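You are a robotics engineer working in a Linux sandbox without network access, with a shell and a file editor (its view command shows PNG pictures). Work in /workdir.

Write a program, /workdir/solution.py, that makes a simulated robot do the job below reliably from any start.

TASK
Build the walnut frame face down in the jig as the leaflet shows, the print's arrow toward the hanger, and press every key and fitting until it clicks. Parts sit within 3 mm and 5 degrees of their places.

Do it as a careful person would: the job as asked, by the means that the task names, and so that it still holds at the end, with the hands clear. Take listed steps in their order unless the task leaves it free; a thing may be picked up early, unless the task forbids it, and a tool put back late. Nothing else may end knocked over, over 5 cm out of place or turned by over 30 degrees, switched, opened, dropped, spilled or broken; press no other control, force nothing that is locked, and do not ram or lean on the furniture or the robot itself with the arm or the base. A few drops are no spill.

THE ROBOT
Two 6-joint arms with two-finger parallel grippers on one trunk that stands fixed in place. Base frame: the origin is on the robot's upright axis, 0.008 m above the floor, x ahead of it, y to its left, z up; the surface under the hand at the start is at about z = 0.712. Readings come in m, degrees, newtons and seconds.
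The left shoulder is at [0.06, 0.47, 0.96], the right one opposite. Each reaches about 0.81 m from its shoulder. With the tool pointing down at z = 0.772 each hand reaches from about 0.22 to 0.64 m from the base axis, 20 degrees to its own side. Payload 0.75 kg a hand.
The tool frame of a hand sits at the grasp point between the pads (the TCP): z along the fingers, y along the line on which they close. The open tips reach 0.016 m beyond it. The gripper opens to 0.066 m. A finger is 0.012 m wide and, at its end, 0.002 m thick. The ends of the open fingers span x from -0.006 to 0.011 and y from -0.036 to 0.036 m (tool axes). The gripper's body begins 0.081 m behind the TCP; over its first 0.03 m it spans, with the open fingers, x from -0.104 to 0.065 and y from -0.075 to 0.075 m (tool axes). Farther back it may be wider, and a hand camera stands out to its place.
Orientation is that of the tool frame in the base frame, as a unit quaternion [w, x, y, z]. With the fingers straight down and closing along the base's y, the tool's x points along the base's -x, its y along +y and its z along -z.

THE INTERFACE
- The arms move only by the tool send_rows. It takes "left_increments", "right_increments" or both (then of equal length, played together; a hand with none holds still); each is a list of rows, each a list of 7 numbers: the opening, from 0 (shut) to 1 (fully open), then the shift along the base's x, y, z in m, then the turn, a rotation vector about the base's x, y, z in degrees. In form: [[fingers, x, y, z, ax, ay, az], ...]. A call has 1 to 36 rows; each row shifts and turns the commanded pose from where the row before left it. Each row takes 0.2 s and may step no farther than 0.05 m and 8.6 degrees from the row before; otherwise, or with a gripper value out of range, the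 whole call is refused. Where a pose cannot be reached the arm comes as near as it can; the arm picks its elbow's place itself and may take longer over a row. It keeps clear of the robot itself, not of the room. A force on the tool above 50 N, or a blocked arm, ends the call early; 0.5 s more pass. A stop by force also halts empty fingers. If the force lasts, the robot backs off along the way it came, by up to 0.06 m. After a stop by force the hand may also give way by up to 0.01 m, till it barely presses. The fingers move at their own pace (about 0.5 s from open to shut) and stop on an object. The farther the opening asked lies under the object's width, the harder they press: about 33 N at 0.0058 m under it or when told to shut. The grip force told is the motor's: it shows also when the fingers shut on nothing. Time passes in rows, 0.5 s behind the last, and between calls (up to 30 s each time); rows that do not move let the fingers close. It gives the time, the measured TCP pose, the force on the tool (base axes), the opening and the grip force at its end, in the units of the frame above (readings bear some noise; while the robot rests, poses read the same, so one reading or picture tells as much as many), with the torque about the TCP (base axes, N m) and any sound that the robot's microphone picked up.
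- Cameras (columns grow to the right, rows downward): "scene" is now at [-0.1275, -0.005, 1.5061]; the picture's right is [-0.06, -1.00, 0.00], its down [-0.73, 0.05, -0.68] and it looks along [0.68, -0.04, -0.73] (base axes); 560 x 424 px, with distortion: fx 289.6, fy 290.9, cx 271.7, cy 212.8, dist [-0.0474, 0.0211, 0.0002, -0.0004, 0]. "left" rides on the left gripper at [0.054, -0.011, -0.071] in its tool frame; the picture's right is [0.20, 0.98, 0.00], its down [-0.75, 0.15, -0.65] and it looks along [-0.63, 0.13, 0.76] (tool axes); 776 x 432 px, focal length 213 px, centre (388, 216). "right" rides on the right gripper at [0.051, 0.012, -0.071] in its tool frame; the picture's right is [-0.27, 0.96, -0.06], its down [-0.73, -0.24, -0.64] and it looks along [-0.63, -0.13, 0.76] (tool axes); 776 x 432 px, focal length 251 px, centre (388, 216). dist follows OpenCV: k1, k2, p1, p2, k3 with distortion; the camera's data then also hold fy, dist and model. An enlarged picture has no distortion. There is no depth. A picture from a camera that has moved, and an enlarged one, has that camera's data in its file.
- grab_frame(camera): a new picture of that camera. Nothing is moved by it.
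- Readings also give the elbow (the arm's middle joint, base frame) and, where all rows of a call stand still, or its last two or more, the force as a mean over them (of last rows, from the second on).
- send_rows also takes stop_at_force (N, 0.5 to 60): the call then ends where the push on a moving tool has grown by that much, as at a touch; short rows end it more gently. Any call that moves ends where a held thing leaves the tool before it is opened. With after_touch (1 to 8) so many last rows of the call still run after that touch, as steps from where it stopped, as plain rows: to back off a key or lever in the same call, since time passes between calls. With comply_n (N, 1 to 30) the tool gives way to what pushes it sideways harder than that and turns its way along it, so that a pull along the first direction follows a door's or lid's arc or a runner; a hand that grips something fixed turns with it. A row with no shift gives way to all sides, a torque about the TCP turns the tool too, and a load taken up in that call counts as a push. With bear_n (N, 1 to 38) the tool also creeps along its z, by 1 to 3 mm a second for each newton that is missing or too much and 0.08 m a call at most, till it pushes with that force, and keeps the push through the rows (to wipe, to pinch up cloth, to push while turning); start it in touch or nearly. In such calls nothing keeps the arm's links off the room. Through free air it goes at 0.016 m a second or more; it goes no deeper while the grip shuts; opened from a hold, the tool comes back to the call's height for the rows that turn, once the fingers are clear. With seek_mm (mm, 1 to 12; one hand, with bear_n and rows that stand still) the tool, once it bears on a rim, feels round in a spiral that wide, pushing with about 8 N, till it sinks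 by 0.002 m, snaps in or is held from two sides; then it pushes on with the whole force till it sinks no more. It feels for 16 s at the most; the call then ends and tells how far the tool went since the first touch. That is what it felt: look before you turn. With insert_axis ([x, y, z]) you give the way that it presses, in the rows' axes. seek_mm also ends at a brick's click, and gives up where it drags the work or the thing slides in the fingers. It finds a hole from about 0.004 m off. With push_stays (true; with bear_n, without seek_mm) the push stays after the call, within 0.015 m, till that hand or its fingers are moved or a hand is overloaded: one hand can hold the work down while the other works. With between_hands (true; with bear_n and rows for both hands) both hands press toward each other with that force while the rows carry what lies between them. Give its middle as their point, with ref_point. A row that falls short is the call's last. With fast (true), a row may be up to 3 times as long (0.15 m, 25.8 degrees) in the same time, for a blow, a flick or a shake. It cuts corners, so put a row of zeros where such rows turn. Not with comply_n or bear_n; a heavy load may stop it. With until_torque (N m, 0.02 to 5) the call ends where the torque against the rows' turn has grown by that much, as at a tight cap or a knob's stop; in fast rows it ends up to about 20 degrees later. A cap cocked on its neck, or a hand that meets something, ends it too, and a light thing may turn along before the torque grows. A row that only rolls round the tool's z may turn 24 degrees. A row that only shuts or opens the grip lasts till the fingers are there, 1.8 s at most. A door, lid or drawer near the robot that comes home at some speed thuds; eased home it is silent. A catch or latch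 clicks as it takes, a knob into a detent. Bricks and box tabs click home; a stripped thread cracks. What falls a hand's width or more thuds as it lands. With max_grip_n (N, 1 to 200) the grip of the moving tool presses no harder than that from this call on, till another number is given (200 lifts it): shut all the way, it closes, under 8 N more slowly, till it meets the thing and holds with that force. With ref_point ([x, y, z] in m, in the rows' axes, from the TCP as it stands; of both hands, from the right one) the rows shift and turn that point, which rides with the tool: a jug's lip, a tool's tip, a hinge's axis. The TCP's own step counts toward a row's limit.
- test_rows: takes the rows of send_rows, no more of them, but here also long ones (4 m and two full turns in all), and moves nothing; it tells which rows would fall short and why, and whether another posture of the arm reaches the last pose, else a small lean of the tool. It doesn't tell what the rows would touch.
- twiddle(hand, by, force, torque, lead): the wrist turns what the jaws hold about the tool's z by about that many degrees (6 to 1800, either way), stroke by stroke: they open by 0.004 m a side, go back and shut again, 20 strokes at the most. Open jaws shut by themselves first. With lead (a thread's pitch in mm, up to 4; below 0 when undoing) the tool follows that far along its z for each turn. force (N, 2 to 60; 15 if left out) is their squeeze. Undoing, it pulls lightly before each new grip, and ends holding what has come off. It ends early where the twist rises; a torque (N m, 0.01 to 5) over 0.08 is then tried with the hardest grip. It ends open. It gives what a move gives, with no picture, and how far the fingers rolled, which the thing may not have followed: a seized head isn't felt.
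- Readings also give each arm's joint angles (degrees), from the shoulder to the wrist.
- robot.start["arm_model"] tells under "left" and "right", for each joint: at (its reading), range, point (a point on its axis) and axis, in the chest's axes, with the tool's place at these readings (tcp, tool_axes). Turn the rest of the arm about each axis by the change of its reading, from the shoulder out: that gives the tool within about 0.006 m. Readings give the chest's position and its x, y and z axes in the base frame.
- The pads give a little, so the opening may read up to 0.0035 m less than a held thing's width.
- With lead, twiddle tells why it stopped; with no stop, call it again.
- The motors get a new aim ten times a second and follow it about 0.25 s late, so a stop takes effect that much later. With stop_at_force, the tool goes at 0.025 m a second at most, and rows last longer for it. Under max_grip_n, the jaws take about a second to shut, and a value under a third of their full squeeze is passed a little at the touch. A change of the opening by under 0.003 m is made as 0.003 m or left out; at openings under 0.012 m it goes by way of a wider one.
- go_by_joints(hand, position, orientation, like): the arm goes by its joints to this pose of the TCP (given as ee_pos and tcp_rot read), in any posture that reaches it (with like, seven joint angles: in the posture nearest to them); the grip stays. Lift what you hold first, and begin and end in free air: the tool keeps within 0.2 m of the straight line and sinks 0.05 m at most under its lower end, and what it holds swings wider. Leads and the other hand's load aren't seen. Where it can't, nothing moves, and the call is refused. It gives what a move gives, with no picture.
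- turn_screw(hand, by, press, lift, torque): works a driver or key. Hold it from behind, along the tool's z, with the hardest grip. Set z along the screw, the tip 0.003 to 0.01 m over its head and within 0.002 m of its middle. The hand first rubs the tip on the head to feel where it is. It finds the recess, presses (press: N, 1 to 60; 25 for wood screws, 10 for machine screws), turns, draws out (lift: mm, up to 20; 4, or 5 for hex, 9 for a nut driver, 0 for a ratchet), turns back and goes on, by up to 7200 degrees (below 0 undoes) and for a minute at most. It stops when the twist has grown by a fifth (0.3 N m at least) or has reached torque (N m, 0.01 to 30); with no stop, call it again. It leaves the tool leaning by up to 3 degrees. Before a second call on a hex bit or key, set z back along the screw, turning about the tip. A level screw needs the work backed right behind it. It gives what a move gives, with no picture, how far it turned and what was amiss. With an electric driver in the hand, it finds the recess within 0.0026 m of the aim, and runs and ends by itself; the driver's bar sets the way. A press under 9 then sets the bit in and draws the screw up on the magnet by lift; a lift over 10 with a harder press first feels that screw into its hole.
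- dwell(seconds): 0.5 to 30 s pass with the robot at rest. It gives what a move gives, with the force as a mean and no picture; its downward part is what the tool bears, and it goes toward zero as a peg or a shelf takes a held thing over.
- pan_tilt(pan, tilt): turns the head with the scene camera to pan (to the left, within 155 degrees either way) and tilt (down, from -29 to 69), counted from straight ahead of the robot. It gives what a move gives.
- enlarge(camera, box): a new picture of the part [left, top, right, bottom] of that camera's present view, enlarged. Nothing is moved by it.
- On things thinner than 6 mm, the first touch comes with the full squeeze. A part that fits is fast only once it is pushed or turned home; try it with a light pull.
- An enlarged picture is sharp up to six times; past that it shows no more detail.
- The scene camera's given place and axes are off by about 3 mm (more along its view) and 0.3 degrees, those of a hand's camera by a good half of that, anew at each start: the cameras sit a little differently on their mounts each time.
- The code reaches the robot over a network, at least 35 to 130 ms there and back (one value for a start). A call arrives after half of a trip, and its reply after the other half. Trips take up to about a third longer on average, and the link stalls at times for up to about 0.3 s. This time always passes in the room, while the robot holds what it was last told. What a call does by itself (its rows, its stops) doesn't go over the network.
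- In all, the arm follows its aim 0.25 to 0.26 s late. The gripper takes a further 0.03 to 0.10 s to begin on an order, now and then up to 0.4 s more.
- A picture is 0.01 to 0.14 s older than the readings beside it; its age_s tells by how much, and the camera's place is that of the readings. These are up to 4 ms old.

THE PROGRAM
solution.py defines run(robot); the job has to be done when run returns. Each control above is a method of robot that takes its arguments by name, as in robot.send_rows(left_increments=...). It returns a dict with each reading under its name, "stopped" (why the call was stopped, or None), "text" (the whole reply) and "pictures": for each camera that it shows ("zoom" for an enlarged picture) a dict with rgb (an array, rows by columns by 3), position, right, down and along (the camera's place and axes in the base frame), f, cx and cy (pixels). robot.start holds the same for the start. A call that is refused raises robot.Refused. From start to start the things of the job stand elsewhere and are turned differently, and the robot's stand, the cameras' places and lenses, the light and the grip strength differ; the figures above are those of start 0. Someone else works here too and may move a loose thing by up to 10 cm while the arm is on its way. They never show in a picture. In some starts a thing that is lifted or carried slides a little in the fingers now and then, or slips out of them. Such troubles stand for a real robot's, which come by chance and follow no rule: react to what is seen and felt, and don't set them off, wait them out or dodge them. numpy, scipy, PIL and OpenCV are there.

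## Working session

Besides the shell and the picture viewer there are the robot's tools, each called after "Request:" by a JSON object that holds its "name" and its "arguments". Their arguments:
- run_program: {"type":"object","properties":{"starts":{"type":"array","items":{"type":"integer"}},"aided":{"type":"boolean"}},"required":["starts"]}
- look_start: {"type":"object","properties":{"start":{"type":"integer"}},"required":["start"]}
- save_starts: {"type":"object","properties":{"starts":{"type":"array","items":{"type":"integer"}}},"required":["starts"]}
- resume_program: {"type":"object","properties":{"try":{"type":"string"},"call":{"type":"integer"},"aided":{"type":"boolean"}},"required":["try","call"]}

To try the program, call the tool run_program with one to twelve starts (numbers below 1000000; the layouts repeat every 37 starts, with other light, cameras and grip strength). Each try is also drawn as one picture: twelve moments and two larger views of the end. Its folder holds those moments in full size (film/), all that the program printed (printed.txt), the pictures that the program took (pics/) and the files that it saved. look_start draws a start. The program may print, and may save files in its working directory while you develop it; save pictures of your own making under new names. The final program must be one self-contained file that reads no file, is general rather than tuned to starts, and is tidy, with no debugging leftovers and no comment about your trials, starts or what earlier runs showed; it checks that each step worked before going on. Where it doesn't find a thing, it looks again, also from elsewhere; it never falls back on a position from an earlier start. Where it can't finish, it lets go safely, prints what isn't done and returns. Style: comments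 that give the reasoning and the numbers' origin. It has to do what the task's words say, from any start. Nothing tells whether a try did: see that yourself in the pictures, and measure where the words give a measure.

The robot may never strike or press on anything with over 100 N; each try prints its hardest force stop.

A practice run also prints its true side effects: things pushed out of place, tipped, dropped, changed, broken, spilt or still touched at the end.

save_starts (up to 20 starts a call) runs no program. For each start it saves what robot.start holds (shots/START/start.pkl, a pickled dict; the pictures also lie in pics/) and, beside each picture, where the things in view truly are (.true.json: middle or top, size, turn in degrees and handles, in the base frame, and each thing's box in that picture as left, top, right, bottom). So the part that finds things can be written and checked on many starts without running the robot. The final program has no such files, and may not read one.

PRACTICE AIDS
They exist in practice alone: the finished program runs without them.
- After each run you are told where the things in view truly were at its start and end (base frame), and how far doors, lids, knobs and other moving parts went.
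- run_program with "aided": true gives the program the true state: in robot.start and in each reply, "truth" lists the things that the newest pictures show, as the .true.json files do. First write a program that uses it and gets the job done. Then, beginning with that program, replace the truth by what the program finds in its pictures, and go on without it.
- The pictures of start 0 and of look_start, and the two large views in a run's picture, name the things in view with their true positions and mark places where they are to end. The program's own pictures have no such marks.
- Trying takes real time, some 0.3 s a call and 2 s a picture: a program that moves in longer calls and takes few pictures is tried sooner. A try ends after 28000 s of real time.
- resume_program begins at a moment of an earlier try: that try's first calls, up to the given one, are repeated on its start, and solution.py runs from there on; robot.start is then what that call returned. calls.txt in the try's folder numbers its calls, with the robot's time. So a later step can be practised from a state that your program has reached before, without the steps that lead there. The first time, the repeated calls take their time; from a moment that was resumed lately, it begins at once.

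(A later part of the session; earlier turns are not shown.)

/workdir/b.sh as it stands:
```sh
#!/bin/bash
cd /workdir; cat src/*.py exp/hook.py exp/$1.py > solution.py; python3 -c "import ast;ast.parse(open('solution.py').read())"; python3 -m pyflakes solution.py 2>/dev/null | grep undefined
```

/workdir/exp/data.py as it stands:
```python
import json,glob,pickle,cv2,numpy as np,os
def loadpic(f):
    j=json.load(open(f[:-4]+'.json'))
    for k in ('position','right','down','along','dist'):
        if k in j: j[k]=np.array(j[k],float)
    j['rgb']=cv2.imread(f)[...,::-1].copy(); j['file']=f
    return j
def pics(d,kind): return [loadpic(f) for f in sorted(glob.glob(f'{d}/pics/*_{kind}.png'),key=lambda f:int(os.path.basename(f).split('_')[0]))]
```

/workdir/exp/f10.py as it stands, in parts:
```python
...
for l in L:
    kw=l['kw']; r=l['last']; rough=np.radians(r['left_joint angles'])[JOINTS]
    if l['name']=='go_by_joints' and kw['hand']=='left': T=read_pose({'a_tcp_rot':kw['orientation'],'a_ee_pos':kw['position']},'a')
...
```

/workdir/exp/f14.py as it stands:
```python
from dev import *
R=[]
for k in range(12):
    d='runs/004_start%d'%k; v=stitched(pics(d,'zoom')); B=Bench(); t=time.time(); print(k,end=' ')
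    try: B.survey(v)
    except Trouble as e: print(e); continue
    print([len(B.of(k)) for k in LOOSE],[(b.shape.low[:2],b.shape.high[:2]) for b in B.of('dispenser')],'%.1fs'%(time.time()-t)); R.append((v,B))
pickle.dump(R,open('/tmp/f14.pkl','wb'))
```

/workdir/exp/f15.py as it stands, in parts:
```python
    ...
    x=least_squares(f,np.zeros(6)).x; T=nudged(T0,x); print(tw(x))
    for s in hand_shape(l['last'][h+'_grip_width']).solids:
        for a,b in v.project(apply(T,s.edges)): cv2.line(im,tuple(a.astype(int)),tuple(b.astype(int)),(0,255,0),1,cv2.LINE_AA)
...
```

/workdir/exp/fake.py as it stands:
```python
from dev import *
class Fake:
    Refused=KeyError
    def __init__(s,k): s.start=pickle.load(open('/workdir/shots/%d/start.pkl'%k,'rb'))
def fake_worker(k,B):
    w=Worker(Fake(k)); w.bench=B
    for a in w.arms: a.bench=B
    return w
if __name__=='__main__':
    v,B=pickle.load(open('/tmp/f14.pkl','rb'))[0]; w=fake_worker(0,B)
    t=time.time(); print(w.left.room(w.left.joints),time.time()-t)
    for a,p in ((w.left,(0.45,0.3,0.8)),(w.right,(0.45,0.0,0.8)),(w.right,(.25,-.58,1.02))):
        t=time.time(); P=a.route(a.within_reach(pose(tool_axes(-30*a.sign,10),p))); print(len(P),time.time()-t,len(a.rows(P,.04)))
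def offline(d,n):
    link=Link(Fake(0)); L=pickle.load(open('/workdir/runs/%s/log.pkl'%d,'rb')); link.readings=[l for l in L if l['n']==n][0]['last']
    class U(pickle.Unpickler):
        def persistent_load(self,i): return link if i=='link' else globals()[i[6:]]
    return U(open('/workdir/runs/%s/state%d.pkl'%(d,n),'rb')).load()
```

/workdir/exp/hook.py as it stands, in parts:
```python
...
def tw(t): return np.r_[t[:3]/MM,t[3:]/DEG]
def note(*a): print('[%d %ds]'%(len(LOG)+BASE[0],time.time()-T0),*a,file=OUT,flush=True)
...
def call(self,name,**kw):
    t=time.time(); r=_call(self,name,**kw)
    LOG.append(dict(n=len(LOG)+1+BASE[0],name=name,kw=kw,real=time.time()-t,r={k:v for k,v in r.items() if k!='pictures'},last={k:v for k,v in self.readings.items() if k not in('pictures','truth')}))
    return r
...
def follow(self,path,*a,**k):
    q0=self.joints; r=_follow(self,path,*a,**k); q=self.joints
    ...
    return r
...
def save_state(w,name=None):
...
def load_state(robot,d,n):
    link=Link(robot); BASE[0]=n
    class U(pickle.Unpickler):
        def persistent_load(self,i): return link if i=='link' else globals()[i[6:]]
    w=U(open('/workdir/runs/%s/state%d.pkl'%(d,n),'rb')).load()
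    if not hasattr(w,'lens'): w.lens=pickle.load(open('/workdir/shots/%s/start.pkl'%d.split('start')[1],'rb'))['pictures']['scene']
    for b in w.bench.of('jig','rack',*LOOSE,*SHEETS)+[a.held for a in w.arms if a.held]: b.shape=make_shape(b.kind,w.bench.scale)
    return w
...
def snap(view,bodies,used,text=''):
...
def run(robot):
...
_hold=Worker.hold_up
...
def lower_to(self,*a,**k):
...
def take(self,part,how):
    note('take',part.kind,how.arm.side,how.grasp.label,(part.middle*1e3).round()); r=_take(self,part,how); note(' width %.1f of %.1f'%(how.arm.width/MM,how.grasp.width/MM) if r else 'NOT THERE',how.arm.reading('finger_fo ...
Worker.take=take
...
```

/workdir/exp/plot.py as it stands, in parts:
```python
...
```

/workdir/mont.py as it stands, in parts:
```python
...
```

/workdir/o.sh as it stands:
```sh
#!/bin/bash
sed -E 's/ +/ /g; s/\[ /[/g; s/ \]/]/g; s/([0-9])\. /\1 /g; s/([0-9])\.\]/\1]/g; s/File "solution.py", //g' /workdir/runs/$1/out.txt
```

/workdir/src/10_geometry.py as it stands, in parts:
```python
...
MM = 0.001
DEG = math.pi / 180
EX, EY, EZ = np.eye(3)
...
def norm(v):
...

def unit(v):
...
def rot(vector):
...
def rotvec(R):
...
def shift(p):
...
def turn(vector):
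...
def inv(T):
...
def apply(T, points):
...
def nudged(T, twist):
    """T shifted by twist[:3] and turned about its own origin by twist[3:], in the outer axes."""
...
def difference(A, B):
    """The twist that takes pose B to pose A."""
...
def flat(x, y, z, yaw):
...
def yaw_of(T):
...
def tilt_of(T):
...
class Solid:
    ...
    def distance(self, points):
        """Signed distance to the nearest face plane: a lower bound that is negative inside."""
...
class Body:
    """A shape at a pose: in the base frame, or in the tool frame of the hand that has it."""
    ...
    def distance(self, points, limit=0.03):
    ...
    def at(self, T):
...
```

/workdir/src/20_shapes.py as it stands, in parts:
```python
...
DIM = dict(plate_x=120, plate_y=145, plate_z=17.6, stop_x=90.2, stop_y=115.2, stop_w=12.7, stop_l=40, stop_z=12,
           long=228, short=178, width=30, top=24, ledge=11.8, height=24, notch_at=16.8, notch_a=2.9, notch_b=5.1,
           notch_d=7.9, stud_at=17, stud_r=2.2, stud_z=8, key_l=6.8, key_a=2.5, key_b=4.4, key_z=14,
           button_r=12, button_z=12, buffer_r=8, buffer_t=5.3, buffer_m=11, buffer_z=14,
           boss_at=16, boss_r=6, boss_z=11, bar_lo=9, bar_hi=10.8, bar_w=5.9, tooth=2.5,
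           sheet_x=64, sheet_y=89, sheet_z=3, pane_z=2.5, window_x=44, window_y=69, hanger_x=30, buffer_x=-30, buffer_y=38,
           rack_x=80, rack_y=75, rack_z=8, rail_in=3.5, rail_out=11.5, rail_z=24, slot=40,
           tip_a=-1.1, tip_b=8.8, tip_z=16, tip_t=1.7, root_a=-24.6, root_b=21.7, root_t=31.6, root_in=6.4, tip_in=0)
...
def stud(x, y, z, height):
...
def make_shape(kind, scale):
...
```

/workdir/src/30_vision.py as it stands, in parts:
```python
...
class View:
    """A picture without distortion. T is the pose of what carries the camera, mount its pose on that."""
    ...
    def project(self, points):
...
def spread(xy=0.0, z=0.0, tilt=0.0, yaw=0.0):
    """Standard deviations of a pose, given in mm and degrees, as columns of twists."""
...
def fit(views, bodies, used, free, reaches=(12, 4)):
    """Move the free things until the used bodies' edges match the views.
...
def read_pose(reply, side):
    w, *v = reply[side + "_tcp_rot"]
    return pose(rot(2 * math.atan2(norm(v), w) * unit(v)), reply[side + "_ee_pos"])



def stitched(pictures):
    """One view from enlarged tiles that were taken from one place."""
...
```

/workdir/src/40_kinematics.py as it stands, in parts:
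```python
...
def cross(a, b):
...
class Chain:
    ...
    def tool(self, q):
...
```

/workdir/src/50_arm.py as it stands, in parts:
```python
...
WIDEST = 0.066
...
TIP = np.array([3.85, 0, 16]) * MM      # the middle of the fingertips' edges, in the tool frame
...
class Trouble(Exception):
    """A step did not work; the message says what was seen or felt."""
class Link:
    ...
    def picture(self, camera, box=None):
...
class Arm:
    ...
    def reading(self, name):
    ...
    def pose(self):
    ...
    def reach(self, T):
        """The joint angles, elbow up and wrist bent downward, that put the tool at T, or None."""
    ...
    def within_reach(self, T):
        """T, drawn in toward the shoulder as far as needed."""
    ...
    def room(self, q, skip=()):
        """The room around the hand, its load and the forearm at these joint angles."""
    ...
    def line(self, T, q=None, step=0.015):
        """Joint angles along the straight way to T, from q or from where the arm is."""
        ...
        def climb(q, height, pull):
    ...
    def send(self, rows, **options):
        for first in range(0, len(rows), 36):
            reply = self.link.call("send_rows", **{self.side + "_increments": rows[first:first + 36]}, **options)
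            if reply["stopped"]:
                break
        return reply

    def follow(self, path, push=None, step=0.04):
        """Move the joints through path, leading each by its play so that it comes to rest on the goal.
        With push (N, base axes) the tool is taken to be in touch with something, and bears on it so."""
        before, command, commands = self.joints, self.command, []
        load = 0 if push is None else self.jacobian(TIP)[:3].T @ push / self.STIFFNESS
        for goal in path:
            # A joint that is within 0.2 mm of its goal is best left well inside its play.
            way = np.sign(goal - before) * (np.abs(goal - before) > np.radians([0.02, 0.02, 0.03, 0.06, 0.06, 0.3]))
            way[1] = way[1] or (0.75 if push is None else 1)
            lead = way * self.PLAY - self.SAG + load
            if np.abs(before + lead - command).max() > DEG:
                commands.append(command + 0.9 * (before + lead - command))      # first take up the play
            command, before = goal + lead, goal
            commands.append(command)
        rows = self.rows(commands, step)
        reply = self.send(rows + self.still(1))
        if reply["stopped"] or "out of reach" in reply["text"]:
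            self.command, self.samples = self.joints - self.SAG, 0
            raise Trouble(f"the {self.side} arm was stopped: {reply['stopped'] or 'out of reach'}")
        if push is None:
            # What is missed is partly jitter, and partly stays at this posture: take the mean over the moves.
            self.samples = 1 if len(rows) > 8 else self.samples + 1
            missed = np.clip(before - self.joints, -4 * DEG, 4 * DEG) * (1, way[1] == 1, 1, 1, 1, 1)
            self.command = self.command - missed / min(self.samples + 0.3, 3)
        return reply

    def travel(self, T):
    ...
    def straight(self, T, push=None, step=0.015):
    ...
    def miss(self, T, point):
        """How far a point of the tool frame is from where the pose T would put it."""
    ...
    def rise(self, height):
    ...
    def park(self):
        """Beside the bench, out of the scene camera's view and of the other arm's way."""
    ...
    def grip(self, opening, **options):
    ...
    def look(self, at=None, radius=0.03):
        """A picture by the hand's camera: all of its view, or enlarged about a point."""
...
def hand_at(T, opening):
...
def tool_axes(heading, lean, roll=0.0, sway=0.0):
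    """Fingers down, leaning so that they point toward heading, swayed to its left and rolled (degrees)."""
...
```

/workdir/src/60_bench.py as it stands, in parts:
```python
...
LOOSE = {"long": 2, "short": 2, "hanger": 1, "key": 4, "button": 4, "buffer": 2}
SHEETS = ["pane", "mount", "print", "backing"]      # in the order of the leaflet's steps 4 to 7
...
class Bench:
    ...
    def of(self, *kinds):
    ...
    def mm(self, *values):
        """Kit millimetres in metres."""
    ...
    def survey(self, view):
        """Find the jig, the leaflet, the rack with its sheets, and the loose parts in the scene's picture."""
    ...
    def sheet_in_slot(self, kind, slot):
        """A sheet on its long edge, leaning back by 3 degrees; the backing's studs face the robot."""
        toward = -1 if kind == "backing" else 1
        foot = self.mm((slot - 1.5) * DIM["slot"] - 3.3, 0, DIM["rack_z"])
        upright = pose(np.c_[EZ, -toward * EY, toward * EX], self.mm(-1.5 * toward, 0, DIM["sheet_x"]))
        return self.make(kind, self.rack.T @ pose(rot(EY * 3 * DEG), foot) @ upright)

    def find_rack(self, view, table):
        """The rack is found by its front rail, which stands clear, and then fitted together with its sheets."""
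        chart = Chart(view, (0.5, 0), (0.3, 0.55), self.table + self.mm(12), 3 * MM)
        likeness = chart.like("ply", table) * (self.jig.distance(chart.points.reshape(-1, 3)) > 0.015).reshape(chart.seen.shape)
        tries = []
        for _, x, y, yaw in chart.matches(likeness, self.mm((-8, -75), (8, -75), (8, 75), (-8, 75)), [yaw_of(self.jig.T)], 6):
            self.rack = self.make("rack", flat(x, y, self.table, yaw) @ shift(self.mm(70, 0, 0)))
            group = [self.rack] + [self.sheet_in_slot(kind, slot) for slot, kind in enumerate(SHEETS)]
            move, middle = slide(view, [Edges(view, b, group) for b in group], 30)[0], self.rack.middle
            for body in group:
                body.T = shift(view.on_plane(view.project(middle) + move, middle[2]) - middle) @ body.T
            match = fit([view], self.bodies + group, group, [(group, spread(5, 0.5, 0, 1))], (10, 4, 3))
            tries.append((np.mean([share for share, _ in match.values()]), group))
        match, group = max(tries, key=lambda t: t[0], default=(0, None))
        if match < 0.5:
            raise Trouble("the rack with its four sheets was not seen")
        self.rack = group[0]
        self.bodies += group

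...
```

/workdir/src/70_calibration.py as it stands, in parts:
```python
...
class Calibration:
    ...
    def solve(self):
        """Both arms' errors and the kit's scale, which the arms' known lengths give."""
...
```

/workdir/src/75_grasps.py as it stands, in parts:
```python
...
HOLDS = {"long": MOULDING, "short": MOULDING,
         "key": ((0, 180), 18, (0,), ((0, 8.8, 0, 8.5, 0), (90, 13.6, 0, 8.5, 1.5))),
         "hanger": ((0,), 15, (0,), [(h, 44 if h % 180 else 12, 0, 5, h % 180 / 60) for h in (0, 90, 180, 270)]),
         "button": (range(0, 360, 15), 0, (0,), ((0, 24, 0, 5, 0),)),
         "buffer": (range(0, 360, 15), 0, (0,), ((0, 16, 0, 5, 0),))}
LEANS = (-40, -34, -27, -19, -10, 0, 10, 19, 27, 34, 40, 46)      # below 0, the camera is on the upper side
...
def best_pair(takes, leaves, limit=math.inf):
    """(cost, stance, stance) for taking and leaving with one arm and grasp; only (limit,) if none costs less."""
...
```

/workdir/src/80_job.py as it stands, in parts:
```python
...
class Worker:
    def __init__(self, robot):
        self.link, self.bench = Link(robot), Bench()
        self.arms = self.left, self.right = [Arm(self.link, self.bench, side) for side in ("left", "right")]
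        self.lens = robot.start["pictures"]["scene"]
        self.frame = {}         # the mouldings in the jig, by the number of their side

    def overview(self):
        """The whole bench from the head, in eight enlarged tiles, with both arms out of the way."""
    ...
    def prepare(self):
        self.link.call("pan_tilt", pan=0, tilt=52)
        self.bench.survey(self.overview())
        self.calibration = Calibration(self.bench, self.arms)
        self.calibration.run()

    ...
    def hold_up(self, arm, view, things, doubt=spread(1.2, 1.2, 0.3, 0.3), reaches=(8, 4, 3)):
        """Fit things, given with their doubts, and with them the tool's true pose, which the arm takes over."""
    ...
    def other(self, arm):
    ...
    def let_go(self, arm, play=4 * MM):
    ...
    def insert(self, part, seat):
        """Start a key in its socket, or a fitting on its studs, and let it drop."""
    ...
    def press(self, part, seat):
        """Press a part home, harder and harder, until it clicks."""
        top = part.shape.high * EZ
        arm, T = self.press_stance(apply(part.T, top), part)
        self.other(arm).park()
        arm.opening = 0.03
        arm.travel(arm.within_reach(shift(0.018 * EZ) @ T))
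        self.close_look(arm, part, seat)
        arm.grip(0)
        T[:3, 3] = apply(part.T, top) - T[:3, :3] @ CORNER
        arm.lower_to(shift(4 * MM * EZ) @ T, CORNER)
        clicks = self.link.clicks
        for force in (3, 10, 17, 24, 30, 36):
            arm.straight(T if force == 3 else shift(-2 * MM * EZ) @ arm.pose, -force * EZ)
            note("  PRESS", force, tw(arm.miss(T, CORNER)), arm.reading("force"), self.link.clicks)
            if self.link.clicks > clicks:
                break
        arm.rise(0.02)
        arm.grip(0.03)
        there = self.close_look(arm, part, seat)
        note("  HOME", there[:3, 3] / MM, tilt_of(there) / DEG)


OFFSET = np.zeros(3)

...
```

```bash
cd /workdir && sed -i 's/window_x=44, window_y=69/window_x=43, window_y=68/; s/rack_x=80, rack_y=75, rack_z=8, rail_in=3.5, rail_out=11.5, rail_z=24/rack_x=78, rack_y=75, rack_z=8, rail_in=2, rail_out=10, rail_z=26/' src/20_shapes.py && sed -i 's/DIM\["slot"\] - 3.3, 0/DIM["slot"] - 0.5, 0/; s/shift(self.mm(70, 0, 0))/shift(self.mm(66, 0, 0))/; s/pose(rot(EY \* 3 \* DEG), foot)/pose(rot(EY * 3.2 * DEG), foot)/' src/60_bench.py && (python3 exp/f14.py > /tmp/f14.txt 2>&1 &) ; cat > exp/f21.py <<'EOF'
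from fake import *
o=[]
for k in range(27):
    T=json.load(open(glob.glob('shots/%d/pics/*scene.true.json'%k)[0])); T=T if isinstance(T,list) else T['things']
    b=[t for t in T if 'backing' in t['name']]
    if not b: b=[dict(t,centre=np.array(t['centre'])+(.037,0,0)) for t in T if 'print' in t['name']]
    if not b: continue
    b=b[0]; n=rot(EZ*(b['yaw']+90)*DEG)[:,0]; d=np.array(b['centre'])-(.06,-.47,0)
    o.append((round(n@d+.003,3),k,round(np.cross(n,d)[2],2),b['centre'][2]))
print(*[' '.join(map(str,x)) for x in sorted(o)],sep=' | ')
EOF
python3 exp/f21.py
```

```text
0.418 20 0.15 0.788 | 0.425 23 0.26 0.799 | 0.452 26 0.27 0.789 | 0.46 17 0.25 0.799 | 0.462 12 0.11 0.785 | 0.475 18 0.23 0.783 | 0.489 21 0.13 0.793 | 0.493 3 0.15 0.789 | 0.497 15 0.18 0.795 | 0.5 10 0.12 0.789 | 0.504 11 0.21 0.784 | 0.508 25 0.17 0.793 | 0.511 13 0.27 0.794 | 0.533 14 0.2 0.797 | 0.541 22 0.26 0.793 | 0.552 7 0.09 0.79 | 0.553 5 0.22 0.79 | 0.56 0 0.14 0.788 | 0.567 4 0.1 0.793 | 0.574 16 0.19 0.792 | 0.582 24 0.12 0.795 | 0.585 2 0.21 0.798 | 0.593 1 0.1 0.793 | 0.624 8 0.06 0.799 | 0.627 9 0.03 0.781 | 0.627 19 0.13 0.785 | 0.643 6 0.13 0.805
```

```bash
cd /workdir && cat /tmp/f14.txt | cut -c1-22 | tr '\n' ' ' && ./rep <<'EOF'
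@@@ 75
class Grasp:
...
    return [Grasp(bench, *choice) for choice in itertools.product(spans, LEANS, places)]
===
BITE = 12       # how far (mm) the fingers reach over a sheet's edge; the mount's border is 21 wide


class Grasp:
    """The tool's pose T in a part's frame, from its axes R and the fingertips' place."""

    def __init__(self, R, tip, width, cost, label):
        self.T, self.width, self.cost, self.label = pose(R, tip - R @ TIP), width, cost, label


def grasps_of(bench, kind):
    _, _, places, spans = HOLDS[kind]
    return [Grasp(tool_axes(heading, lean), bench.mm(along, y, z), bench.mm(width), cost + ((lean + 4) / 25) ** 2 + (along / 35) ** 2, (heading, lean, along, z))
            for (heading, width, y, z, cost), lean, along in itertools.product(spans, LEANS, places)]


def sheet_grasps(bench, edge):
    """By its faces, at the top (1) or bottom (-1) edge; off the middle, to stay clear of the moulding's stud."""
    grasps = []
    for flip, slant, along in itertools.product((1, -1), (0, 15, -15, 30, -30), (25, -25)):
        y, z = flip * EZ, rot(EZ * slant * DEG) @ (-edge * EX)
        tip = bench.mm(edge * (DIM["sheet_x"] - BITE), along, DIM["sheet_z"] / 2)
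        grasps.append(Grasp(np.c_[cross(y, z), y, z], tip, bench.mm(DIM["sheet_z"]), (slant / 25) ** 2, (flip, slant, along)))
    return grasps
@@@ 75
itertools.product(enumerate(places), HOLDS[part.kind][0], twists):
===
itertools.product(enumerate(places), HOLDS.get(part.kind, [(0,)])[0], twists):
@@@ 75
def stances(arms, grasps, part, places, twists=(0,)):
===
def stances(arms, grasps, part, places, twists=(0,), later=2):
@@@ 75
there, T, 2 * rank + 3
===
there, T, later * rank + 3
@@@ 80
        free = [(views, doubt)] + [([body], leeway) for body, leeway in things.items()]
        found = fit(views, bodies, [self.bench.jig, *things], free, reaches)
===
        groups = [(list(key) if isinstance(key, tuple) else [key], leeway) for key, leeway in things.items()]
        found = fit(views, bodies, sum((group for group, _ in groups), [self.bench.jig]), [(views, doubt)] + groups, reaches)
@@@ 80
OFFSET = np.zeros(3)
===
    # ----- steps 4 to 7: the sheets

    def rebate(self, sheet):
        """Where a sheet lies when it is in: midway between the mouldings, on the sheets before it."""
        bench, sides = self.bench, self.bench.sides()
        moved = sum((m.T - sides[k])[:3, 3] @ sides[k][:3, 1] * sides[k][:3, 1] for k, m in self.frame.items()) / 2
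        yaw = np.mean([yaw_of(inv(sides[k]) @ m.T) for k, m in self.frame.items()])
        below = sum(make_shape(kind, bench.scale).high[2] for kind in SHEETS[:SHEETS.index(sheet.kind)])
        return shift(moved) @ bench.jig.T @ flat(0, 0, bench.mm(DIM["ledge"]) + below, yaw)

    def watch(self, arm):
        """Measure by the head's camera how the sheet sits in the hand, whose own camera sees it only edge on."""
        sheet, bench = arm.held, self.bench
        there = sheet.at(arm.pose @ sheet.T)
        outline = View(self.lens).project(np.concatenate([apply(b.T, b.shape.corners) for b in (there, bench.jig)]))
        view = View(self.link.picture("scene", np.r_[outline.min(0) - 4, outline.max(0) + 4]))
        view.T = self.eye
        bodies = bench.bodies + [there] + [hand_at(a.pose, a.width) for a in self.arms]
        fit([view], bodies, [bench.jig, *self.frame.values()], [([view], spread(3, 3, 0.2, 0.2))], (8, 3))
        # It can slide along the pads and turn about the pinch.
        pinch = Body("pinch", None, arm.pose @ shift(TIP))
        free = np.kron(np.eye(2), pinch.T[:3, :3]) @ np.diag([3 * MM, 0.3 * MM, 3 * MM, 0.7 * DEG, 3 * DEG, 0.5 * DEG])
        before = sheet.T
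        match = fit([view], bodies, [there], [([pinch, there], free)], (14, 6, 3))[there]
        sheet.T = inv(arm.pose) @ there.T
        note("  watch", match, tw(difference(sheet.T, before))); snap(view, bodies, [there, bench.jig])
        return match[0]

    def draw_sheet(self, sheet, how):
        """Lift a sheet out of the rack."""
        arm, bench = how.arm, self.bench
        self.other(arm).park()
        arm.opening = 0.032
        arm.travel(arm.within_reach(shift(0.03 * EZ) @ how.T))
        before = bench.rack.T
        self.hold_up(arm, arm.look(), {(bench.rack, *bench.of(*SHEETS[SHEETS.index(sheet.kind):])): spread(2, 0.5, 0, 0.5)})
        arm.lower_to(bench.rack.T @ inv(before) @ how.T)
        self.pinch(arm, sheet, bench.rack.T @ inv(before) @ how.place)
        bench.bodies.remove(sheet)
        arm.rise(0.03)

    def pinch(self, arm, sheet, place):
        """Shut the fingers on a sheet, which is at place and comes to lie flat between them."""
        width = arm.grip(0)
        note("  pinch", width / MM, arm.reading("finger_force"))
        if not 0.4 * MM < width < 6 * MM:
            raise Trouble(f"the fingers closed to {width / MM:.1f} mm on the {sheet.kind}")
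        inside = inv(arm.pose @ shift(TIP)) @ place
        inside = turn(cross(inside[:3, 2], EY * np.sign(inside[1, 2]))) @ inside
        inside[1, 3] = -inside[1, 2] * self.bench.mm(DIM["sheet_z"]) / 2
        sheet.T, sheet.hand, arm.held = shift(TIP) @ inside, arm.side, sheet

    def fetch_sheet(self, sheet, place):
        """Take the sheet by the edge that will be the near one. From the rack it comes by its top edge, so the
        print and the backing, whose top goes to the far side, are passed to the other hand."""
        bench, slot = self.bench, SHEETS.index(sheet.kind)
        # Where the arm is too short to come down upright, it leans, and the sheet hinges between the fingertips.
        hinge = bench.rack.T @ shift(bench.mm((slot - 1.5) * DIM["slot"], 0, DIM["rack_z"] + 2 * DIM["sheet_x"] - BITE))
        hanging = [hinge @ turn(-EY * lean * DEG) @ inv(hinge) @ bench.sheet_in_slot(sheet.kind, slot, 0) for lean in range(0, 25, 3)]
        tops = sheet_grasps(bench, 1)
        takes = stances(self.arms, tops, sheet, hanging, later=0.7)
        if sheet.kind in ("pane", "mount"):
            plan = best_pair(takes, stances(self.arms, tops, sheet, [place @ turn(EZ * math.pi)]))
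            if plan[1:]:
                note("plan", plan[0], plan[1].grasp.label)
                self.draw_sheet(sheet, plan[1])
                return plan[2]
        bottoms, plans = sheet_grasps(bench, -1), []
        leaves = stances([self.left], bottoms, sheet, [place])
        for x, roll in itertools.product((0.36, 0.42), range(0, 360, 45)):
            meeting = [flat(x, 0, bench.table + 0.19, -90 * DEG) @ turn(EX * roll * DEG)]
            if abs(meeting[0][:3, 2] @ self.eye[:3, 2]) > 0.5:
                first = best_pair({k: s for k, s in takes.items() if k[0] is self.right}, stances([self.right], tops, sheet, meeting))
                plans.append((first, best_pair(stances([self.left], bottoms, sheet, meeting), leaves)))
        first, second = min(plans, key=lambda plan: plan[0][0] + plan[1][0])
        if not (first[1:] and second[1:]):
            raise Trouble(f"no way was found to bring the {sheet.kind} to the frame")
        note("plan", first[0], first[1].grasp.label, second[0], second[1].grasp.label, *[s.arm.reach(s.T) / DEG // 1 for s in first[1:] + second[1:]])
        self.draw_sheet(sheet, first[1])
        self.right.travel(first[2].T)
        self.left.opening = 0.04
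        self.left.travel(second[1].T @ shift(-0.05 * EZ))
        self.watch(self.right)
        there = self.right.pose @ sheet.T
        self.left.straight(there @ second[1].grasp.T)
        self.left.lower_to(there @ second[1].grasp.T)
        self.pinch(self.left, sheet, there)
        self.right.held = None
        self.right.grip(0.04)
        self.right.straight(self.right.pose @ shift(-0.06 * EZ))
        self.right.park()
        return second[2]

    def lay_sheet(self, sheet):
        """Set the sheet's far edge into the rebate, let the near one down on the lower finger, and slip that out."""
        bench, half = self.bench, self.bench.mm(DIM["sheet_x"])
        slope = shift(half * EX) @ turn(EY * 30 * DEG) @ shift(-half * EX)
        how = self.fetch_sheet(sheet, self.rebate(sheet) @ slope)
        arm, sloping, frame = how.arm, inv(self.rebate(sheet)) @ how.place, {tuple(self.frame.values()): spread(0.7, 0, 0, 0.3)}

        def goal(x, y, z):
            return self.rebate(sheet) @ shift(np.array([x, y, z]) * MM) @ sloping @ inv(sheet.T)

        rim = (self.frame[0].T[2, 3] + bench.mm(DIM["height"]) - self.rebate(sheet)[2, 3]) / MM
        arm.travel(goal(-8, 0, rim + 16))
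        self.hold_up(arm, arm.look(), frame)
        self.watch(arm)
        edge = apply(sheet.T @ inv(sloping), half * EX)
        arm.lower_to(goal(-8, 0, rim + 5), edge, MM)
        path = [arm.joints]
        for step in ((-8, 0, -1), (-7, 2.5, -1.5), (-5, -2.5, -2), (-3, 0, -2), (0.5, 0, -2)):
            path += arm.line(goal(*step), path[-1], 0.006)
        arm.follow(path[1:], 0 * EZ)
        note("  edge", tw(arm.miss(goal(0, 0, 0), edge)), arm.reading("force")); self.watch(arm)
        self.let_go(arm, 12 * MM)
        # The spot on the lower finger that bears the sheet goes round the far edge, as the tool steepens by 25 degrees.
        seat = self.rebate(sheet)
        spot = TIP - bench.mm(BITE) * EZ - np.sign(arm.pose[2, 1]) * EY * arm.width / 2
        start = inv(seat) @ arm.pose @ shift(spot)
        path = [arm.joints]
        for share, back in ((0.25, 0), (0.5, 0), (0.75, -1), (1, -2), (1, 8), (1, 22)):
            z = start[2, 3] + share * ((rim + 13) * MM - start[2, 3])
            x = half + MM - math.sqrt(4 * half ** 2 - z ** 2) - back * MM
            path += arm.line(seat @ pose(rot(EY * share * 25 * DEG) @ start[:3, :3], (x, start[1, 3], z)) @ shift(-spot), path[-1], 0.008)
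        arm.follow(path[1:], 0 * EZ)
        sheet.T = seat @ flat(0, 0, 0, yaw_of(sloping))
        return arm


OFFSET = np.zeros(3)
@@@ 80
        return stitched([self.link.picture("scene", np.r_[m - half, m + half]) for m in middles])
===
        view = stitched([self.link.picture("scene", np.r_[m - half, m + half]) for m in middles])
        return view
@@@ 80
        self.link.call("pan_tilt", pan=0, tilt=52)
        self.bench.survey(self.overview())
        self.calibration = Calibration(self.bench, self.arms)
        self.calibration.run()
===
        self.link.call("pan_tilt", pan=0, tilt=52)
        self.lens = self.link.picture("scene")
        view = self.overview()
        self.bench.survey(view)
        Calibration(self.bench, self.arms).run()
        fit([view], self.bench.bodies, self.bench.of("jig", "rack", "long", "short"), [([view], spread(15, 15, 0.3, 0.3))], (25, 10, 3))
        self.eye = view.T
@@@ 60
    def sheet_in_slot(self, kind, slot):
        """A sheet on its long edge, leaning back by 3 degrees; the backing's studs face the robot."""
===
    def sheet_in_slot(self, kind, slot, lean=3.2 * DEG):
        """A sheet on its long edge, leaning back against its rail; the backing's studs face the robot."""
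@@@ 60
pose(rot(EY * 3.2 * DEG), foot)
===
pose(rot(EY * lean), foot)
@@@ exp/hook.py
    if not hasattr(w,'lens'): w.lens=pickle.load(open('/workdir/shots/%s/start.pkl'%d.split('start')[1],'rb'))['pictures']['scene']
===
@@@ exp/hook.py
    V=view if isinstance(view,list) else [view]; T={b:b.T.copy() for b in things}; t0=V[0].T.copy(); f=_hold(self,arm,view,things,*a,**k)
===
    V=view if isinstance(view,list) else [view]; th=things; things=[b[0] if isinstance(b,tuple) else b for b in th]; T={b:b.T.copy() for b in things}; t0=V[0].T.copy(); f=_hold(self,arm,view,th,*a,**k)
EOF
python3 - <<'EOF'
import re
s=open('/workdir/src/80_job.py').read()
s=s.replace('tilt_of(there) / DEG)\n\n\n    # -----','tilt_of(there) / DEG)\n\n    # -----'); open('/workdir/src/80_job.py','w').write(s)
EOF
cat > exp/e13.py <<'EOF'
def go(robot):
    w=load_state(robot,'019_start3',271); B=w.bench; del w.calibration
    B.rack.T=B.rack.T@shift(-2.9*MM*EX)
    for a in w.arms: a.park()
    w.lens=w.link.picture('scene'); v=w.overview(); fit([v],B.bodies,B.of('jig','long','short'),[([v],spread(15,15,.3,.3))],(25,10,3)); w.eye=v.T; save_state(w)
    for kind in SHEETS:
        sheet=B.of(kind)[0]; arm=w.lay_sheet(sheet); T=sheet.T
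        mid=B.jig.T[:3,3]; out=unit((mid-arm.shoulder)*(1,1,0)); arm.opening=WIDEST
        arm.travel(arm.within_reach(pose(tool_axes(math.atan2(out[1],out[0])/DEG,0),mid-0.09*out+0.1*EZ)))
        w.hold_up(arm,arm.look(),{tuple(w.frame.values()):spread(.7,0,0,.3),sheet:spread(3,3,3,1)}); save_state(w)
EOF
./b.sh e13
```

```text
0 [2, 2, 1, 4, 3, 2] [ 1 [2, 2, 1, 3, 4, 2] [ 2 [2, 2, 1, 4, 4, 2] [ 3 [2, 2, 1, 4, 3, 2] [ 4 [2, 2, 1, 4, 4, 2] [ 5 [2, 2, 1, 4, 3, 2] [ 6 [2, 2, 1, 4, 4, 2] [ 7 [2, 2, 1, 4, 4, 2] [ 8 [2, 2, 1, 4, 4, 1] [ 9 [2, 2, 1, 4, 4, 2] [ 10 [2, 2, 1, 4, 4, 2]  11 [2, 2, 1, 4, 4, 2]  
```

Request:
{"name": "resume_program", "arguments": {"try": "019_start3", "call": 271}}

```text
start 3: the program ran to its end; ended at 469 s after 10 calls; force stops 0; side effects: none; picture: runs/020_start3/film.png
truly, at the start (base frame, m): long moulding middle [0.52, 0.273, 0.733], turned -176.0 degrees; short moulding middle [0.519, 0.132, 0.733], turned -166.0 degrees; long moulding middle [0.438, 0.362, 0.733], turned -2.0 degrees; short moulding middle [0.426, 0.205, 0.733], turned 167.0 degrees; acrylic pane middle [0.444, -0.356, 0.789], turned -95.0 degrees; window mount middle [0.484, -0.359, 0.789], turned -95.0 degrees; red pickup print middle [0.524, -0.363, 0.789], turned -95.0 degrees; studded backing board middle [0.561, -0.367, 0.789], turned -95.0 degrees; dovetail key middle [0.331, -0.032, 0.724], turned -120.0 degrees; retaining button middle [0.366, -0.227, 0.723], turned -159.0 degrees; dovetail key middle [0.327, -0.352, 0.724], turned -51.0 degrees; retaining button middle [0.332, 0.306, 0.723], turned 120.0 degrees; dovetail key middle [0.284, -0.234, 0.724], turned 28.0 degrees; retaining button middle [0.247, -0.428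, 0.723], turned 59.0 degrees; dovetail key middle [0.293, -0.04, 0.724], turned -124.0 degrees; sawtooth hanger middle [0.322, 0.152, 0.722], turned -8.0 degrees
truly, at the end (base frame, m): long moulding middle [0.401, -0.05, 0.751], turned -95.0 degrees; short moulding middle [0.483, 0.042, 0.751], turned 175.0 degrees; long moulding middle [0.548, -0.064, 0.751], turned 85.0 degrees; short moulding middle [0.466, -0.156, 0.751], turned -5.0 degrees; acrylic pane middle [0.444, -0.356, 0.789], turned -95.0 degrees; window mount middle [0.484, -0.359, 0.789], turned -95.0 degrees; red pickup print middle [0.524, -0.363, 0.789], turned -95.0 degrees; studded backing board middle [0.561, -0.367, 0.789], turned -95.0 degrees; dovetail key middle [0.56, 0.038, 0.752], turned -93.0 degrees; retaining button middle [0.366, -0.227, 0.723], turned -159.0 degrees; dovetail key middle [0.407, 0.051, 0.752], turned -6.0 degrees; retaining button middle [0.332, 0.306, 0.723], turned 120.0 degrees; retaining button middle [0.247, -0.428, 0.723], turned 59.0 degrees; dovetail key middle [0.388, -0.152, 0.752], turned 86.0 degrees; sawtooth hanger middle [0.322, 0.152, 0.722], turned -8.0 degrees; wall buffer middle [0.261, -0.379, 0.724], turned -166.0 degrees
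ValueError: matmul: Input operand 1 does not have enough dimensions (has 0, gufunc core with signature (n?,k),(k,m?)->(n?,m?) requires 1)
```

```bash
cd /workdir && ./o.sh 020_start3
```

```text
[281 159s] state saved 281
[281 159s] line 1843, in run line 1873, in go line 1735, in lay_sheet line 1696, in fetch_sheet ValueError: matmul: Input operand 1 does not have enough dimensions (has 0, gufunc core with signature (n?,k),(k,m?)->(n?,m?) requires 1)
```

```bash
cd /workdir && sed -i 's/bench.sheet_in_slot(sheet.kind, slot, 0) for/bench.sheet_in_slot(sheet.kind, slot, 0).T for/' src/80_job.py && cat > exp/sim.py <<'EOF'
"""Kinematic stand-in for the robot: catches Python errors and planning failures."""
from fake import *
import dev,traceback
VERBOSE=[0]
dev.note=lambda *a:VERBOSE[0] and print(*a)
dev.snap=lambda *a,**k:None
class Sim:
    Refused=KeyError
    def __init__(s,w):
        s.w=w; s.start=w.link.robot.start; s.r=dict(w.link.readings); s.n=0; s.rows=0; w.link.robot=s
        s.q={a:a.joints for a in w.arms}; s.c={a:a.command.copy() for a in w.arms}
    def send_rows(s,**kw):
        s.n+=1; s.r=dict(s.r,stopped=None,text='',heard=None)
        for a in s.w.arms:
            rows=kw.get(a.side+'_increments')
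            if not rows: continue
            T=a.nominal.tool(s.c[a])
            for r in rows:
                assert norm(r[1:4])<=0.05 and norm(r[4:])<=8.6,r
                s.rows+=1; T=nudged(T,np.r_[r[1:4],np.radians(r[4:])]); c=a.nominal.solve(T,s.c[a])
                if c is None or (c<a.nominal.low).any() or (c>a.nominal.high).any(): s.r['text']='out of reach'; print('CMD LIMIT',None if c is None else (c/DEG).round()); continue
                s.c[a]=c; s.q[a]=np.clip(s.q[a],c+a.SAG-a.PLAY,c+a.SAG+a.PLAY)
            if getattr(s,'stop',None) is not None: s.q[a]=s.stop; s.r['heard']=s.heard
            T=a.nominal.tool(s.q[a]); v=rotvec(T); an=norm(v); s.r[a.side+'_ee_pos']=T[:3,3]; s.r[a.side+'_tcp_rot']=np.r_[np.cos(an/2),np.sin(an/2)*unit(v)]
            s.r[a.side+'_joint angles']=np.insert(s.q[a],2,0)/DEG
            o=rows[-1][0]*WIDEST
            if o==0 and not a.held:
                P=a.trim@a.chain.tool(s.q[a]); y=np.linspace(-.03,.03,241)
                for b in s.w.bench.of(*LOOSE,*SHEETS)+[x.held.at(x.pose@x.held.T) for x in s.w.arms if x.held]:
                    for x in(-1,4,9): o=max(o,(b.distance(apply(P,np.c_[y*0+x*MM,y,y*0+.0158]))<0).sum()*.00025)
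            elif o==0: o=s.r[a.side+'_grip_width']
            s.r[a.side+'_grip_width']=o
        return s.r
    def grab_frame(s,camera): s.n+=1; p=s.w.lens if camera=='scene' else s.start['pictures'][camera]; return dict(pictures={camera:dict(p,rgb=p['rgb']*0)})
    def enlarge(s,camera,box): return dict(pictures=dict(zoom=s.grab_frame(camera)['pictures'][camera]))
_f=Arm.follow
def follow(self,path,push=None,*a,**k):
    S=self.link.robot; S.stop=None if push is None else path[-1]; S.heard=None
    if push is not None and norm(push)>8: S.stop=self.joints
    if push is not None and norm(push)>29: S.heard='snap'
    r=_f(self,path,push,*a,**k); S.stop=None; return r
Arm.follow=follow
dev.fit=lambda views,bodies,used,*a,**k:{b:(1.0,200) for b in used}
Worker.spot=lambda *a:True
def tb(): print(*[l.strip()[:110].replace('File "/workdir/src/','') for l in traceback.format_exc().splitlines() if l.startswith("  File") or not l.startswith(" ")][-5:])
EOF
cat > exp/f22.py <<'EOF'
from sim import *
w=offline('020_start3',281); S=Sim(w); VERBOSE[0]=1
for kind in SHEETS:
    t=time.time()
    try: a=w.lay_sheet(w.bench.of(kind)[0]); a.park()
    except Exception: tb(); break
    print(kind,S.n,S.rows,time.time()-t)
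EOF
python3 exp/f22.py
```

```text
plan 0.0 (1, 0, 25)
  pinch 2.5 0.1
  watch (1.0, 200) [ 0. -0.  0.  0.  0. -0.]
  edge [-0.5   0.05  2.   -0.   -0.   -0.  ] [-0.4  1.   0.5]
  watch (1.0, 200) [ 0. -0.  0. -0.  0.  0.]
pane 16 158 0.546018123626709
plan 0.0 (1, 0, 25)
  pinch 3.0 0.1
  watch (1.0, 200) [ 0. -0.  0.  0.  0. -0.]
  edge [-0.5   0.05  2.   -0.   -0.   -0.  ] [-0.4  1.   0.5]
  watch (1.0, 200) [ 0. -0.  0. -0.  0.  0.]
mount 32 318 0.5040531158447266
plan 0.0 (1, 0, 25) 0.0 (-1, 0, 25) [  8.  29.  87.   2.  64. 103.] [ 29.  37. 109. 118.  74. -63.] [ 31.  38. 109. 116.  74. -61.] [  68.   52.   73.  -80.   51. -154.]
  pinch 3.0 0.1
  watch (1.0, 200) [ 0. -0.  0. -0.  0. -0.]
  pinch 2.75 0.0
File "/workdir/exp/f22.py", line 5, in <module> 80_job.py", line 348, in lay_sheet 50_arm.py", line 218, in travel 50_arm.py", line 162, in route dev.Trouble: the left arm has no clear way
```

```bash
cd /workdir && cat >> exp/f22.py <<'EOF'
EOF
python3 - <<'EOF'
import sys; sys.path.insert(0,'/workdir/exp')
from sim import *
w=offline('020_start3',281); S=Sim(w)
for kind in SHEETS[:2]: w.lay_sheet(w.bench.of(kind)[0]).park()
_r=Arm.route
def route(s,T):
    try: return _r(s,T)
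    except Trouble:
        print(s.joints/DEG,s.reach(T)/DEG,s.room(s.joints),s.room(s.reach(T)))
        for h in (0.02,.06,.1,.15,.2): print(h,[None if q is None else (q/DEG).round() for q in (s.reach(shift(h*EZ)@P) for P in (s.pose,T))])
        print([round(s.room(q)*1e3) for q in np.linspace(s.joints,s.reach(T),20)]); raise
Arm.route=route
try: w.lay_sheet(w.bench.of('print')[0])
except Trouble: pass
EOF
```

```text
[ 31.8   38.04 109.56 116.45  74.59 -60.52] [  69.25   49.15   75.13  -77.59   52.87 -155.21] 0.03 0.01349371874787847
0.02 [array([ 32.,  35., 110., 116.,  73., -58.]), array([  69.,   47.,   75.,  -76.,   53., -158.])]
0.06 [array([ 32.,  29., 110., 114.,  71., -53.]), array([  69.,   43.,   75.,  -73.,   55., -163.])]
0.1 [array([ 32.,  23., 110., 112.,  68., -47.]), array([  69.,   39.,   73.,  -69.,   57., -169.])]
0.15 [array([ 32.,  17., 108., 109.,  65., -38.]), None]
0.2 [array([ 32.,  12., 104., 105.,  63., -29.]), None]
[30, 12, -31, -60, -46, -38, -73, -101, -121, -133, -137, -133, -121, -109, -101, -84, -59, -27, -5, 13]
```

```bash
cd /workdir && ./rep <<'EOF'
@@@ 50
        for pull, height in itertools.product((0, 0.12), np.arange(0.06, 0.43, 0.04)):
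...
                continue
===
        # Where the wrist has far to turn, a long load swings low, and the shoulder has to lift it farther.
        for (pull, arch), height in itertools.product(((0, 0), (0.12, 0), (0, 15), (0, 30)), np.arange(0.06, 0.43, 0.04)):
            try:
                up, down = climb(here, height, pull), climb(goal, height, pull)
            except Trouble:
                continue
            for path in (up, down) if arch else ():
                path.append(path[-1] - np.eye(6)[1] * arch * DEG)
@@@ 75
abs(q[5]) > 160 * DEG
===
abs(q[5]) > 152 * DEG
EOF
python3 exp/f22.py | tail -14; sed -i "s/w=load_state(robot,'019_start3',271); B=w.bench; del w.calibration/w=load_state(robot,'020_start3',281); B=w.bench/; /B.rack.T=B.rack/d; /for a in w.arms: a.park/d; /w.lens=w.link/d" exp/e13.py; ./b.sh e13
```

```text
  watch (1.0, 200) [ 0. -0.  0. -0.  0. -0.]
  pinch 2.75 0.0
  watch (1.0, 200) [-0. -0. -0.  0. -0.  0.]
  edge [-0.5   0.05  2.    0.   -0.    0.  ] [ 1.1 -0.2  3.1]
  watch (1.0, 200) [-0. -0. -0.  0. -0.  0.]
print 56 584 0.9750494956970215
plan 0.0 (1, 0, -25) 0.010966317329484892 (1, 0, 25) [  8.  36.  74.   2.  69. -78.] [ 33.  33. 119. 123.  76. -70.] [ 32.  37. 111. 117.  74. 118.] [ 68.  53.  70. -77.  52.  23.]
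  pinch 3.0 0.1
  watch (1.0, 200) [-0. -0. -0. -0. -0.  0.]
  pinch 2.75 0.0
  watch (1.0, 200) [-0. -0. -0.  0. -0.  0.]
  edge [-0.5   0.05  2.    0.   -0.    0.  ] [ 1.1 -0.2  3.1]
  watch (1.0, 200) [-0. -0. -0.  0. -0.  0.]
backing 80 845 0.9665040969848633
```

Request:
{"name": "resume_program", "arguments": {"try": "020_start3", "call": 281}}

```text
start 3: the program ran to its end; ended at 683 s after 87 calls; force stops 0; side effects: none; picture: runs/021_start3/film.png
truly, at the start (base frame, m): long moulding middle [0.52, 0.273, 0.733], turned -176.0 degrees; short moulding middle [0.519, 0.132, 0.733], turned -166.0 degrees; long moulding middle [0.438, 0.362, 0.733], turned -2.0 degrees; short moulding middle [0.426, 0.205, 0.733], turned 167.0 degrees; acrylic pane middle [0.444, -0.356, 0.789], turned -95.0 degrees; window mount middle [0.484, -0.359, 0.789], turned -95.0 degrees; red pickup print middle [0.524, -0.363, 0.789], turned -95.0 degrees; studded backing board middle [0.561, -0.367, 0.789], turned -95.0 degrees; dovetail key middle [0.331, -0.032, 0.724], turned -120.0 degrees; retaining button middle [0.366, -0.227, 0.723], turned -159.0 degrees; dovetail key middle [0.327, -0.352, 0.724], turned -51.0 degrees; retaining button middle [0.332, 0.306, 0.723], turned 120.0 degrees; dovetail key middle [0.284, -0.234, 0.724], turned 28.0 degrees; retaining button middle [0.247, -0.428, 0.723], turned 59.0 degrees; dovetail key middle [0.293, -0.04, 0.724], turned -124.0 degrees; sawtooth hanger middle [0.322, 0.152, 0.722], turned -8.0 degrees
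truly, at the end (base frame, m): long moulding middle [0.4, -0.05, 0.751], turned -95.0 degrees; short moulding middle [0.484, 0.042, 0.751], turned 175.0 degrees; long moulding middle [0.549, -0.064, 0.751], turned 85.0 degrees; short moulding middle [0.465, -0.156, 0.751], turned -5.0 degrees; acrylic pane middle [0.304, -0.064, 0.733], turned -89.0 degrees; red pickup print middle [0.421, -0.067, 0.764], turned 64.0 degrees; studded backing board middle [0.471, -0.056, 0.763], turned -96.0 degrees; dovetail key middle [0.561, 0.037, 0.752], turned -94.0 degrees; retaining button middle [0.366, -0.227, 0.723], turned -159.0 degrees; dovetail key middle [0.407, 0.052, 0.752], turned -6.0 degrees; retaining button middle [0.332, 0.306, 0.723], turned 120.0 degrees; dovetail key middle [0.541, -0.166, 0.752], turned 175.0 degrees; retaining button middle [0.247, -0.428, 0.723], turned 59.0 degrees; dovetail key middle [0.388, -0.152, 0.752], turned 86.0 degrees; retaining button middle [0.698, -0.367, 0.723], turned 14.0 degrees; sawtooth hanger middle [0.322, 0.152, 0.722], turned -8.0 degrees
```

```bash
cd /workdir && ./o.sh 021_start3
```

```text
[281 4s] plan 0.0 (1, 0, 25)
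[283 7s] look r [-0.4 -0.3 -0.5 -0.1 -0.5 0] jig 0.00/0 | rack 0.97/69 [1.1 0.7 -0.1]
[284 8s] lower 1 [-0.5 -0.6 0.5 0.1 0.3 0.1] [1.4 -0.1 1.2]
[285 9s] pinch 1.2999999999999998 32.9
[289 24s] look r [-0.2 0.4 -0.2 -0.1 -0.1 0.1] jig 1.00/16 | long 0.60/272 [0.6 -0.2 0.1]
[290 25s] watch (np.float64(0.9777777777777777), 135) [-1.19 -0.29 0.67 0.15 0.22 0.25]
[291 26s] lower 1 [0.3 0.9 -0.4 0 0 0.2] [-1.9 -4.6 1.5]
[292 30s] edge [0.72 -1.38 0.67 -0.14 0.25 0.02] [-9 -8.2 6.3]
[293 30s] watch (np.float64(0.9361702127659575), 141) [-0.38 0.43 0.32 -0.67 -0.21 -0.05]
[297 43s] look r [-0.4 0.4 -1 -0.2 -0.3 0.1] jig 0.99/201 | long 0.95/281 [-1 -0.2 -0.1] | pane 0.97/131 [-0.6 0.3 -0.6]
[297 43s] state saved 297
[297 43s] plan 0.0 (1, 0, 25)
[299 47s] look r [-0 0.2 -0.2 -0.3 -0.3 0] jig 0.00/0 | rack 0.97/181 [0.1 -0.4 -0.1]
[300 47s] lower 1 [-0.2 0.9 -0.3 -0 0.1 0.1] [0.5 -0.2 1.9]
[301 49s] pinch 1.9 33.6
[305 63s] look r [-0 -0.3 -0.6 0 -0.1 -0] jig 1.00/16 | long 0.99/92 [0.3 0.1 0]
[306 64s] watch (np.float64(0.7860262008733624), 229) [-0.15 -0.17 -0.69 0.15 0.04 0.12]
[309 66s] lower 3 [0.2 0.3 0 0 -0 0.1] [-1.2 -3.4 1.8]
[310 70s] edge [1.11 -0.02 1.66 0.05 0.18 -0.11] [-6.4 -4.6 4.2]
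[311 70s] watch (np.float64(0.8220338983050848), 236) [0.35 0.23 0.07 -0.19 0.01 0.11]
[315 87s] look r [0.5 -0.3 -0.2 0.2 0.1 -0] jig 0.99/192 | long 0.95/131 [0.1 0.3 -0.2] | mount 0.30/243 [-0.6 -0.4 -0.3]
[315 87s] state saved 315
[315 87s] plan 0.0 (1, 0, 25) 0.007682745191423419 (1, 0, 25) [8 29 86 2 64 103] [29 37 109 118 74 -63] [32 37 111 117 74 118] [68 53 71 -78 52 24]
[317 91s] look r [-0 0 0.7 -0.1 -0.5 -0] jig 0.00/0 | rack 0.93/308 [0.1 -0.1 0.1]
[318 92s] lower 1 [-1.3 -0.8 0.8 -0.4 0.5 0.4] [1.5 0 2.3]
[319 93s] pinch 2.7 33.2
[323 111s] watch (np.float64(0.9831223628691983), 237) [1.75 -1.06 0.75 1.08 0.31 -0.45]
[325 114s] lower 1 [-0.1 0.5 1 -0.2 -0.2 0.1] [-4.6 2.1 2.4]
[326 115s] pinch 2.5 32.9
[332 143s] look l [0.2 -0.4 -0.2 -0.1 -0.2 -0] jig 0.34/29 | long 0.59/163 [-0.1 0.1 -0.1]
[333 144s] watch (np.float64(0.7092198581560284), 141) [2.97 -1.22 -2.76 1.21 0.16 0.09]
[334 145s] lower 1 [-0.2 0.7 0 0.5 -0 0.2] [-1.5 2.8 2.4]
[335 151s] edge [1.27 -1.84 4.44 -0.17 -0.03 -0.29] [-6.7 9.6 4.3]
[336 151s] watch (np.float64(0.6598639455782312), 147) [1.81 0.45 -0.29 -0.15 -1.41 -0.5]
[340 167s] look l [0.7 0.2 -0.6 -0.1 0.3 0] jig 0.96/142 | long 0.87/94 [-0.6 -1.2 0.4] | print 0.64/103 [-1.1 1.1 -0.1]
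[340 167s] state saved 340
[340 168s] plan 0.0 (1, 0, -25) 0.01732251552619028 (1, 0, 25) [8 36 73 2 70 -78] [33 33 119 123 76 -70] [32 37 111 117 74 118] [68 53 70 -77 52 23]
[343 178s] look r [-0.6 -0.3 0.8 -0.4 -0.3 0] jig 0.93/123 | rack 1.00/276 [-0.9 -1.1 0.1]
[344 179s] lower 1 [1 -0.8 1.7 0.2 -0.2 0.1] [-0.8 0.4 2.4]
[345 180s] pinch 2.0999999999999996 32.7
[349 195s] watch (np.float64(0.6169491525423729), 295) [1.77 -0.58 0.39 0.56 0.17 0.08]
[351 198s] lower 1 [0.9 0.5 1.4 -0.1 -0.1 -0.1] [0.7 1.3 -4.1]
[352 199s] pinch 2.0999999999999996 32.5
[358 219s] look l [0.3 -0.6 0 0.1 -0.4 -0.1] jig 0.27/51 | long 0.82/11 [0.9 0.1 -0.1]
[359 220s] watch (np.float64(0.25748502994011974), 167) [-2.02 0.38 -7.95 -0.8 1 0.29]
[362 224s] lower 3 [-0.8 -0.9 -0.1 -0.3 0.3 0] [-1.3 3.1 1.3]
[363 228s] edge [5.35 4.3 -5.09 0.02 0.12 0.42] [-15.1 14.8 11]
[364 228s] watch (np.float64(0.33112582781456956), 151) [0.92 -0.47 -2.6 0.43 -0.42 0.16]
[368 244s] look l [0.4 0 -0.4 0.1 0.3 0.2] jig 0.78/258 | long 0.67/18 [-0.9 -0.1 -1.1] | backing 0.43/130 [-0.3 1.4 -0.5]
[368 244s] state saved 368
```

```bash
cd /workdir; python3 mont.py 3 0.55 runs/021_start3/s0{293,297,311,315,323,340}_*.jpg
```

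```text
(no output)
```

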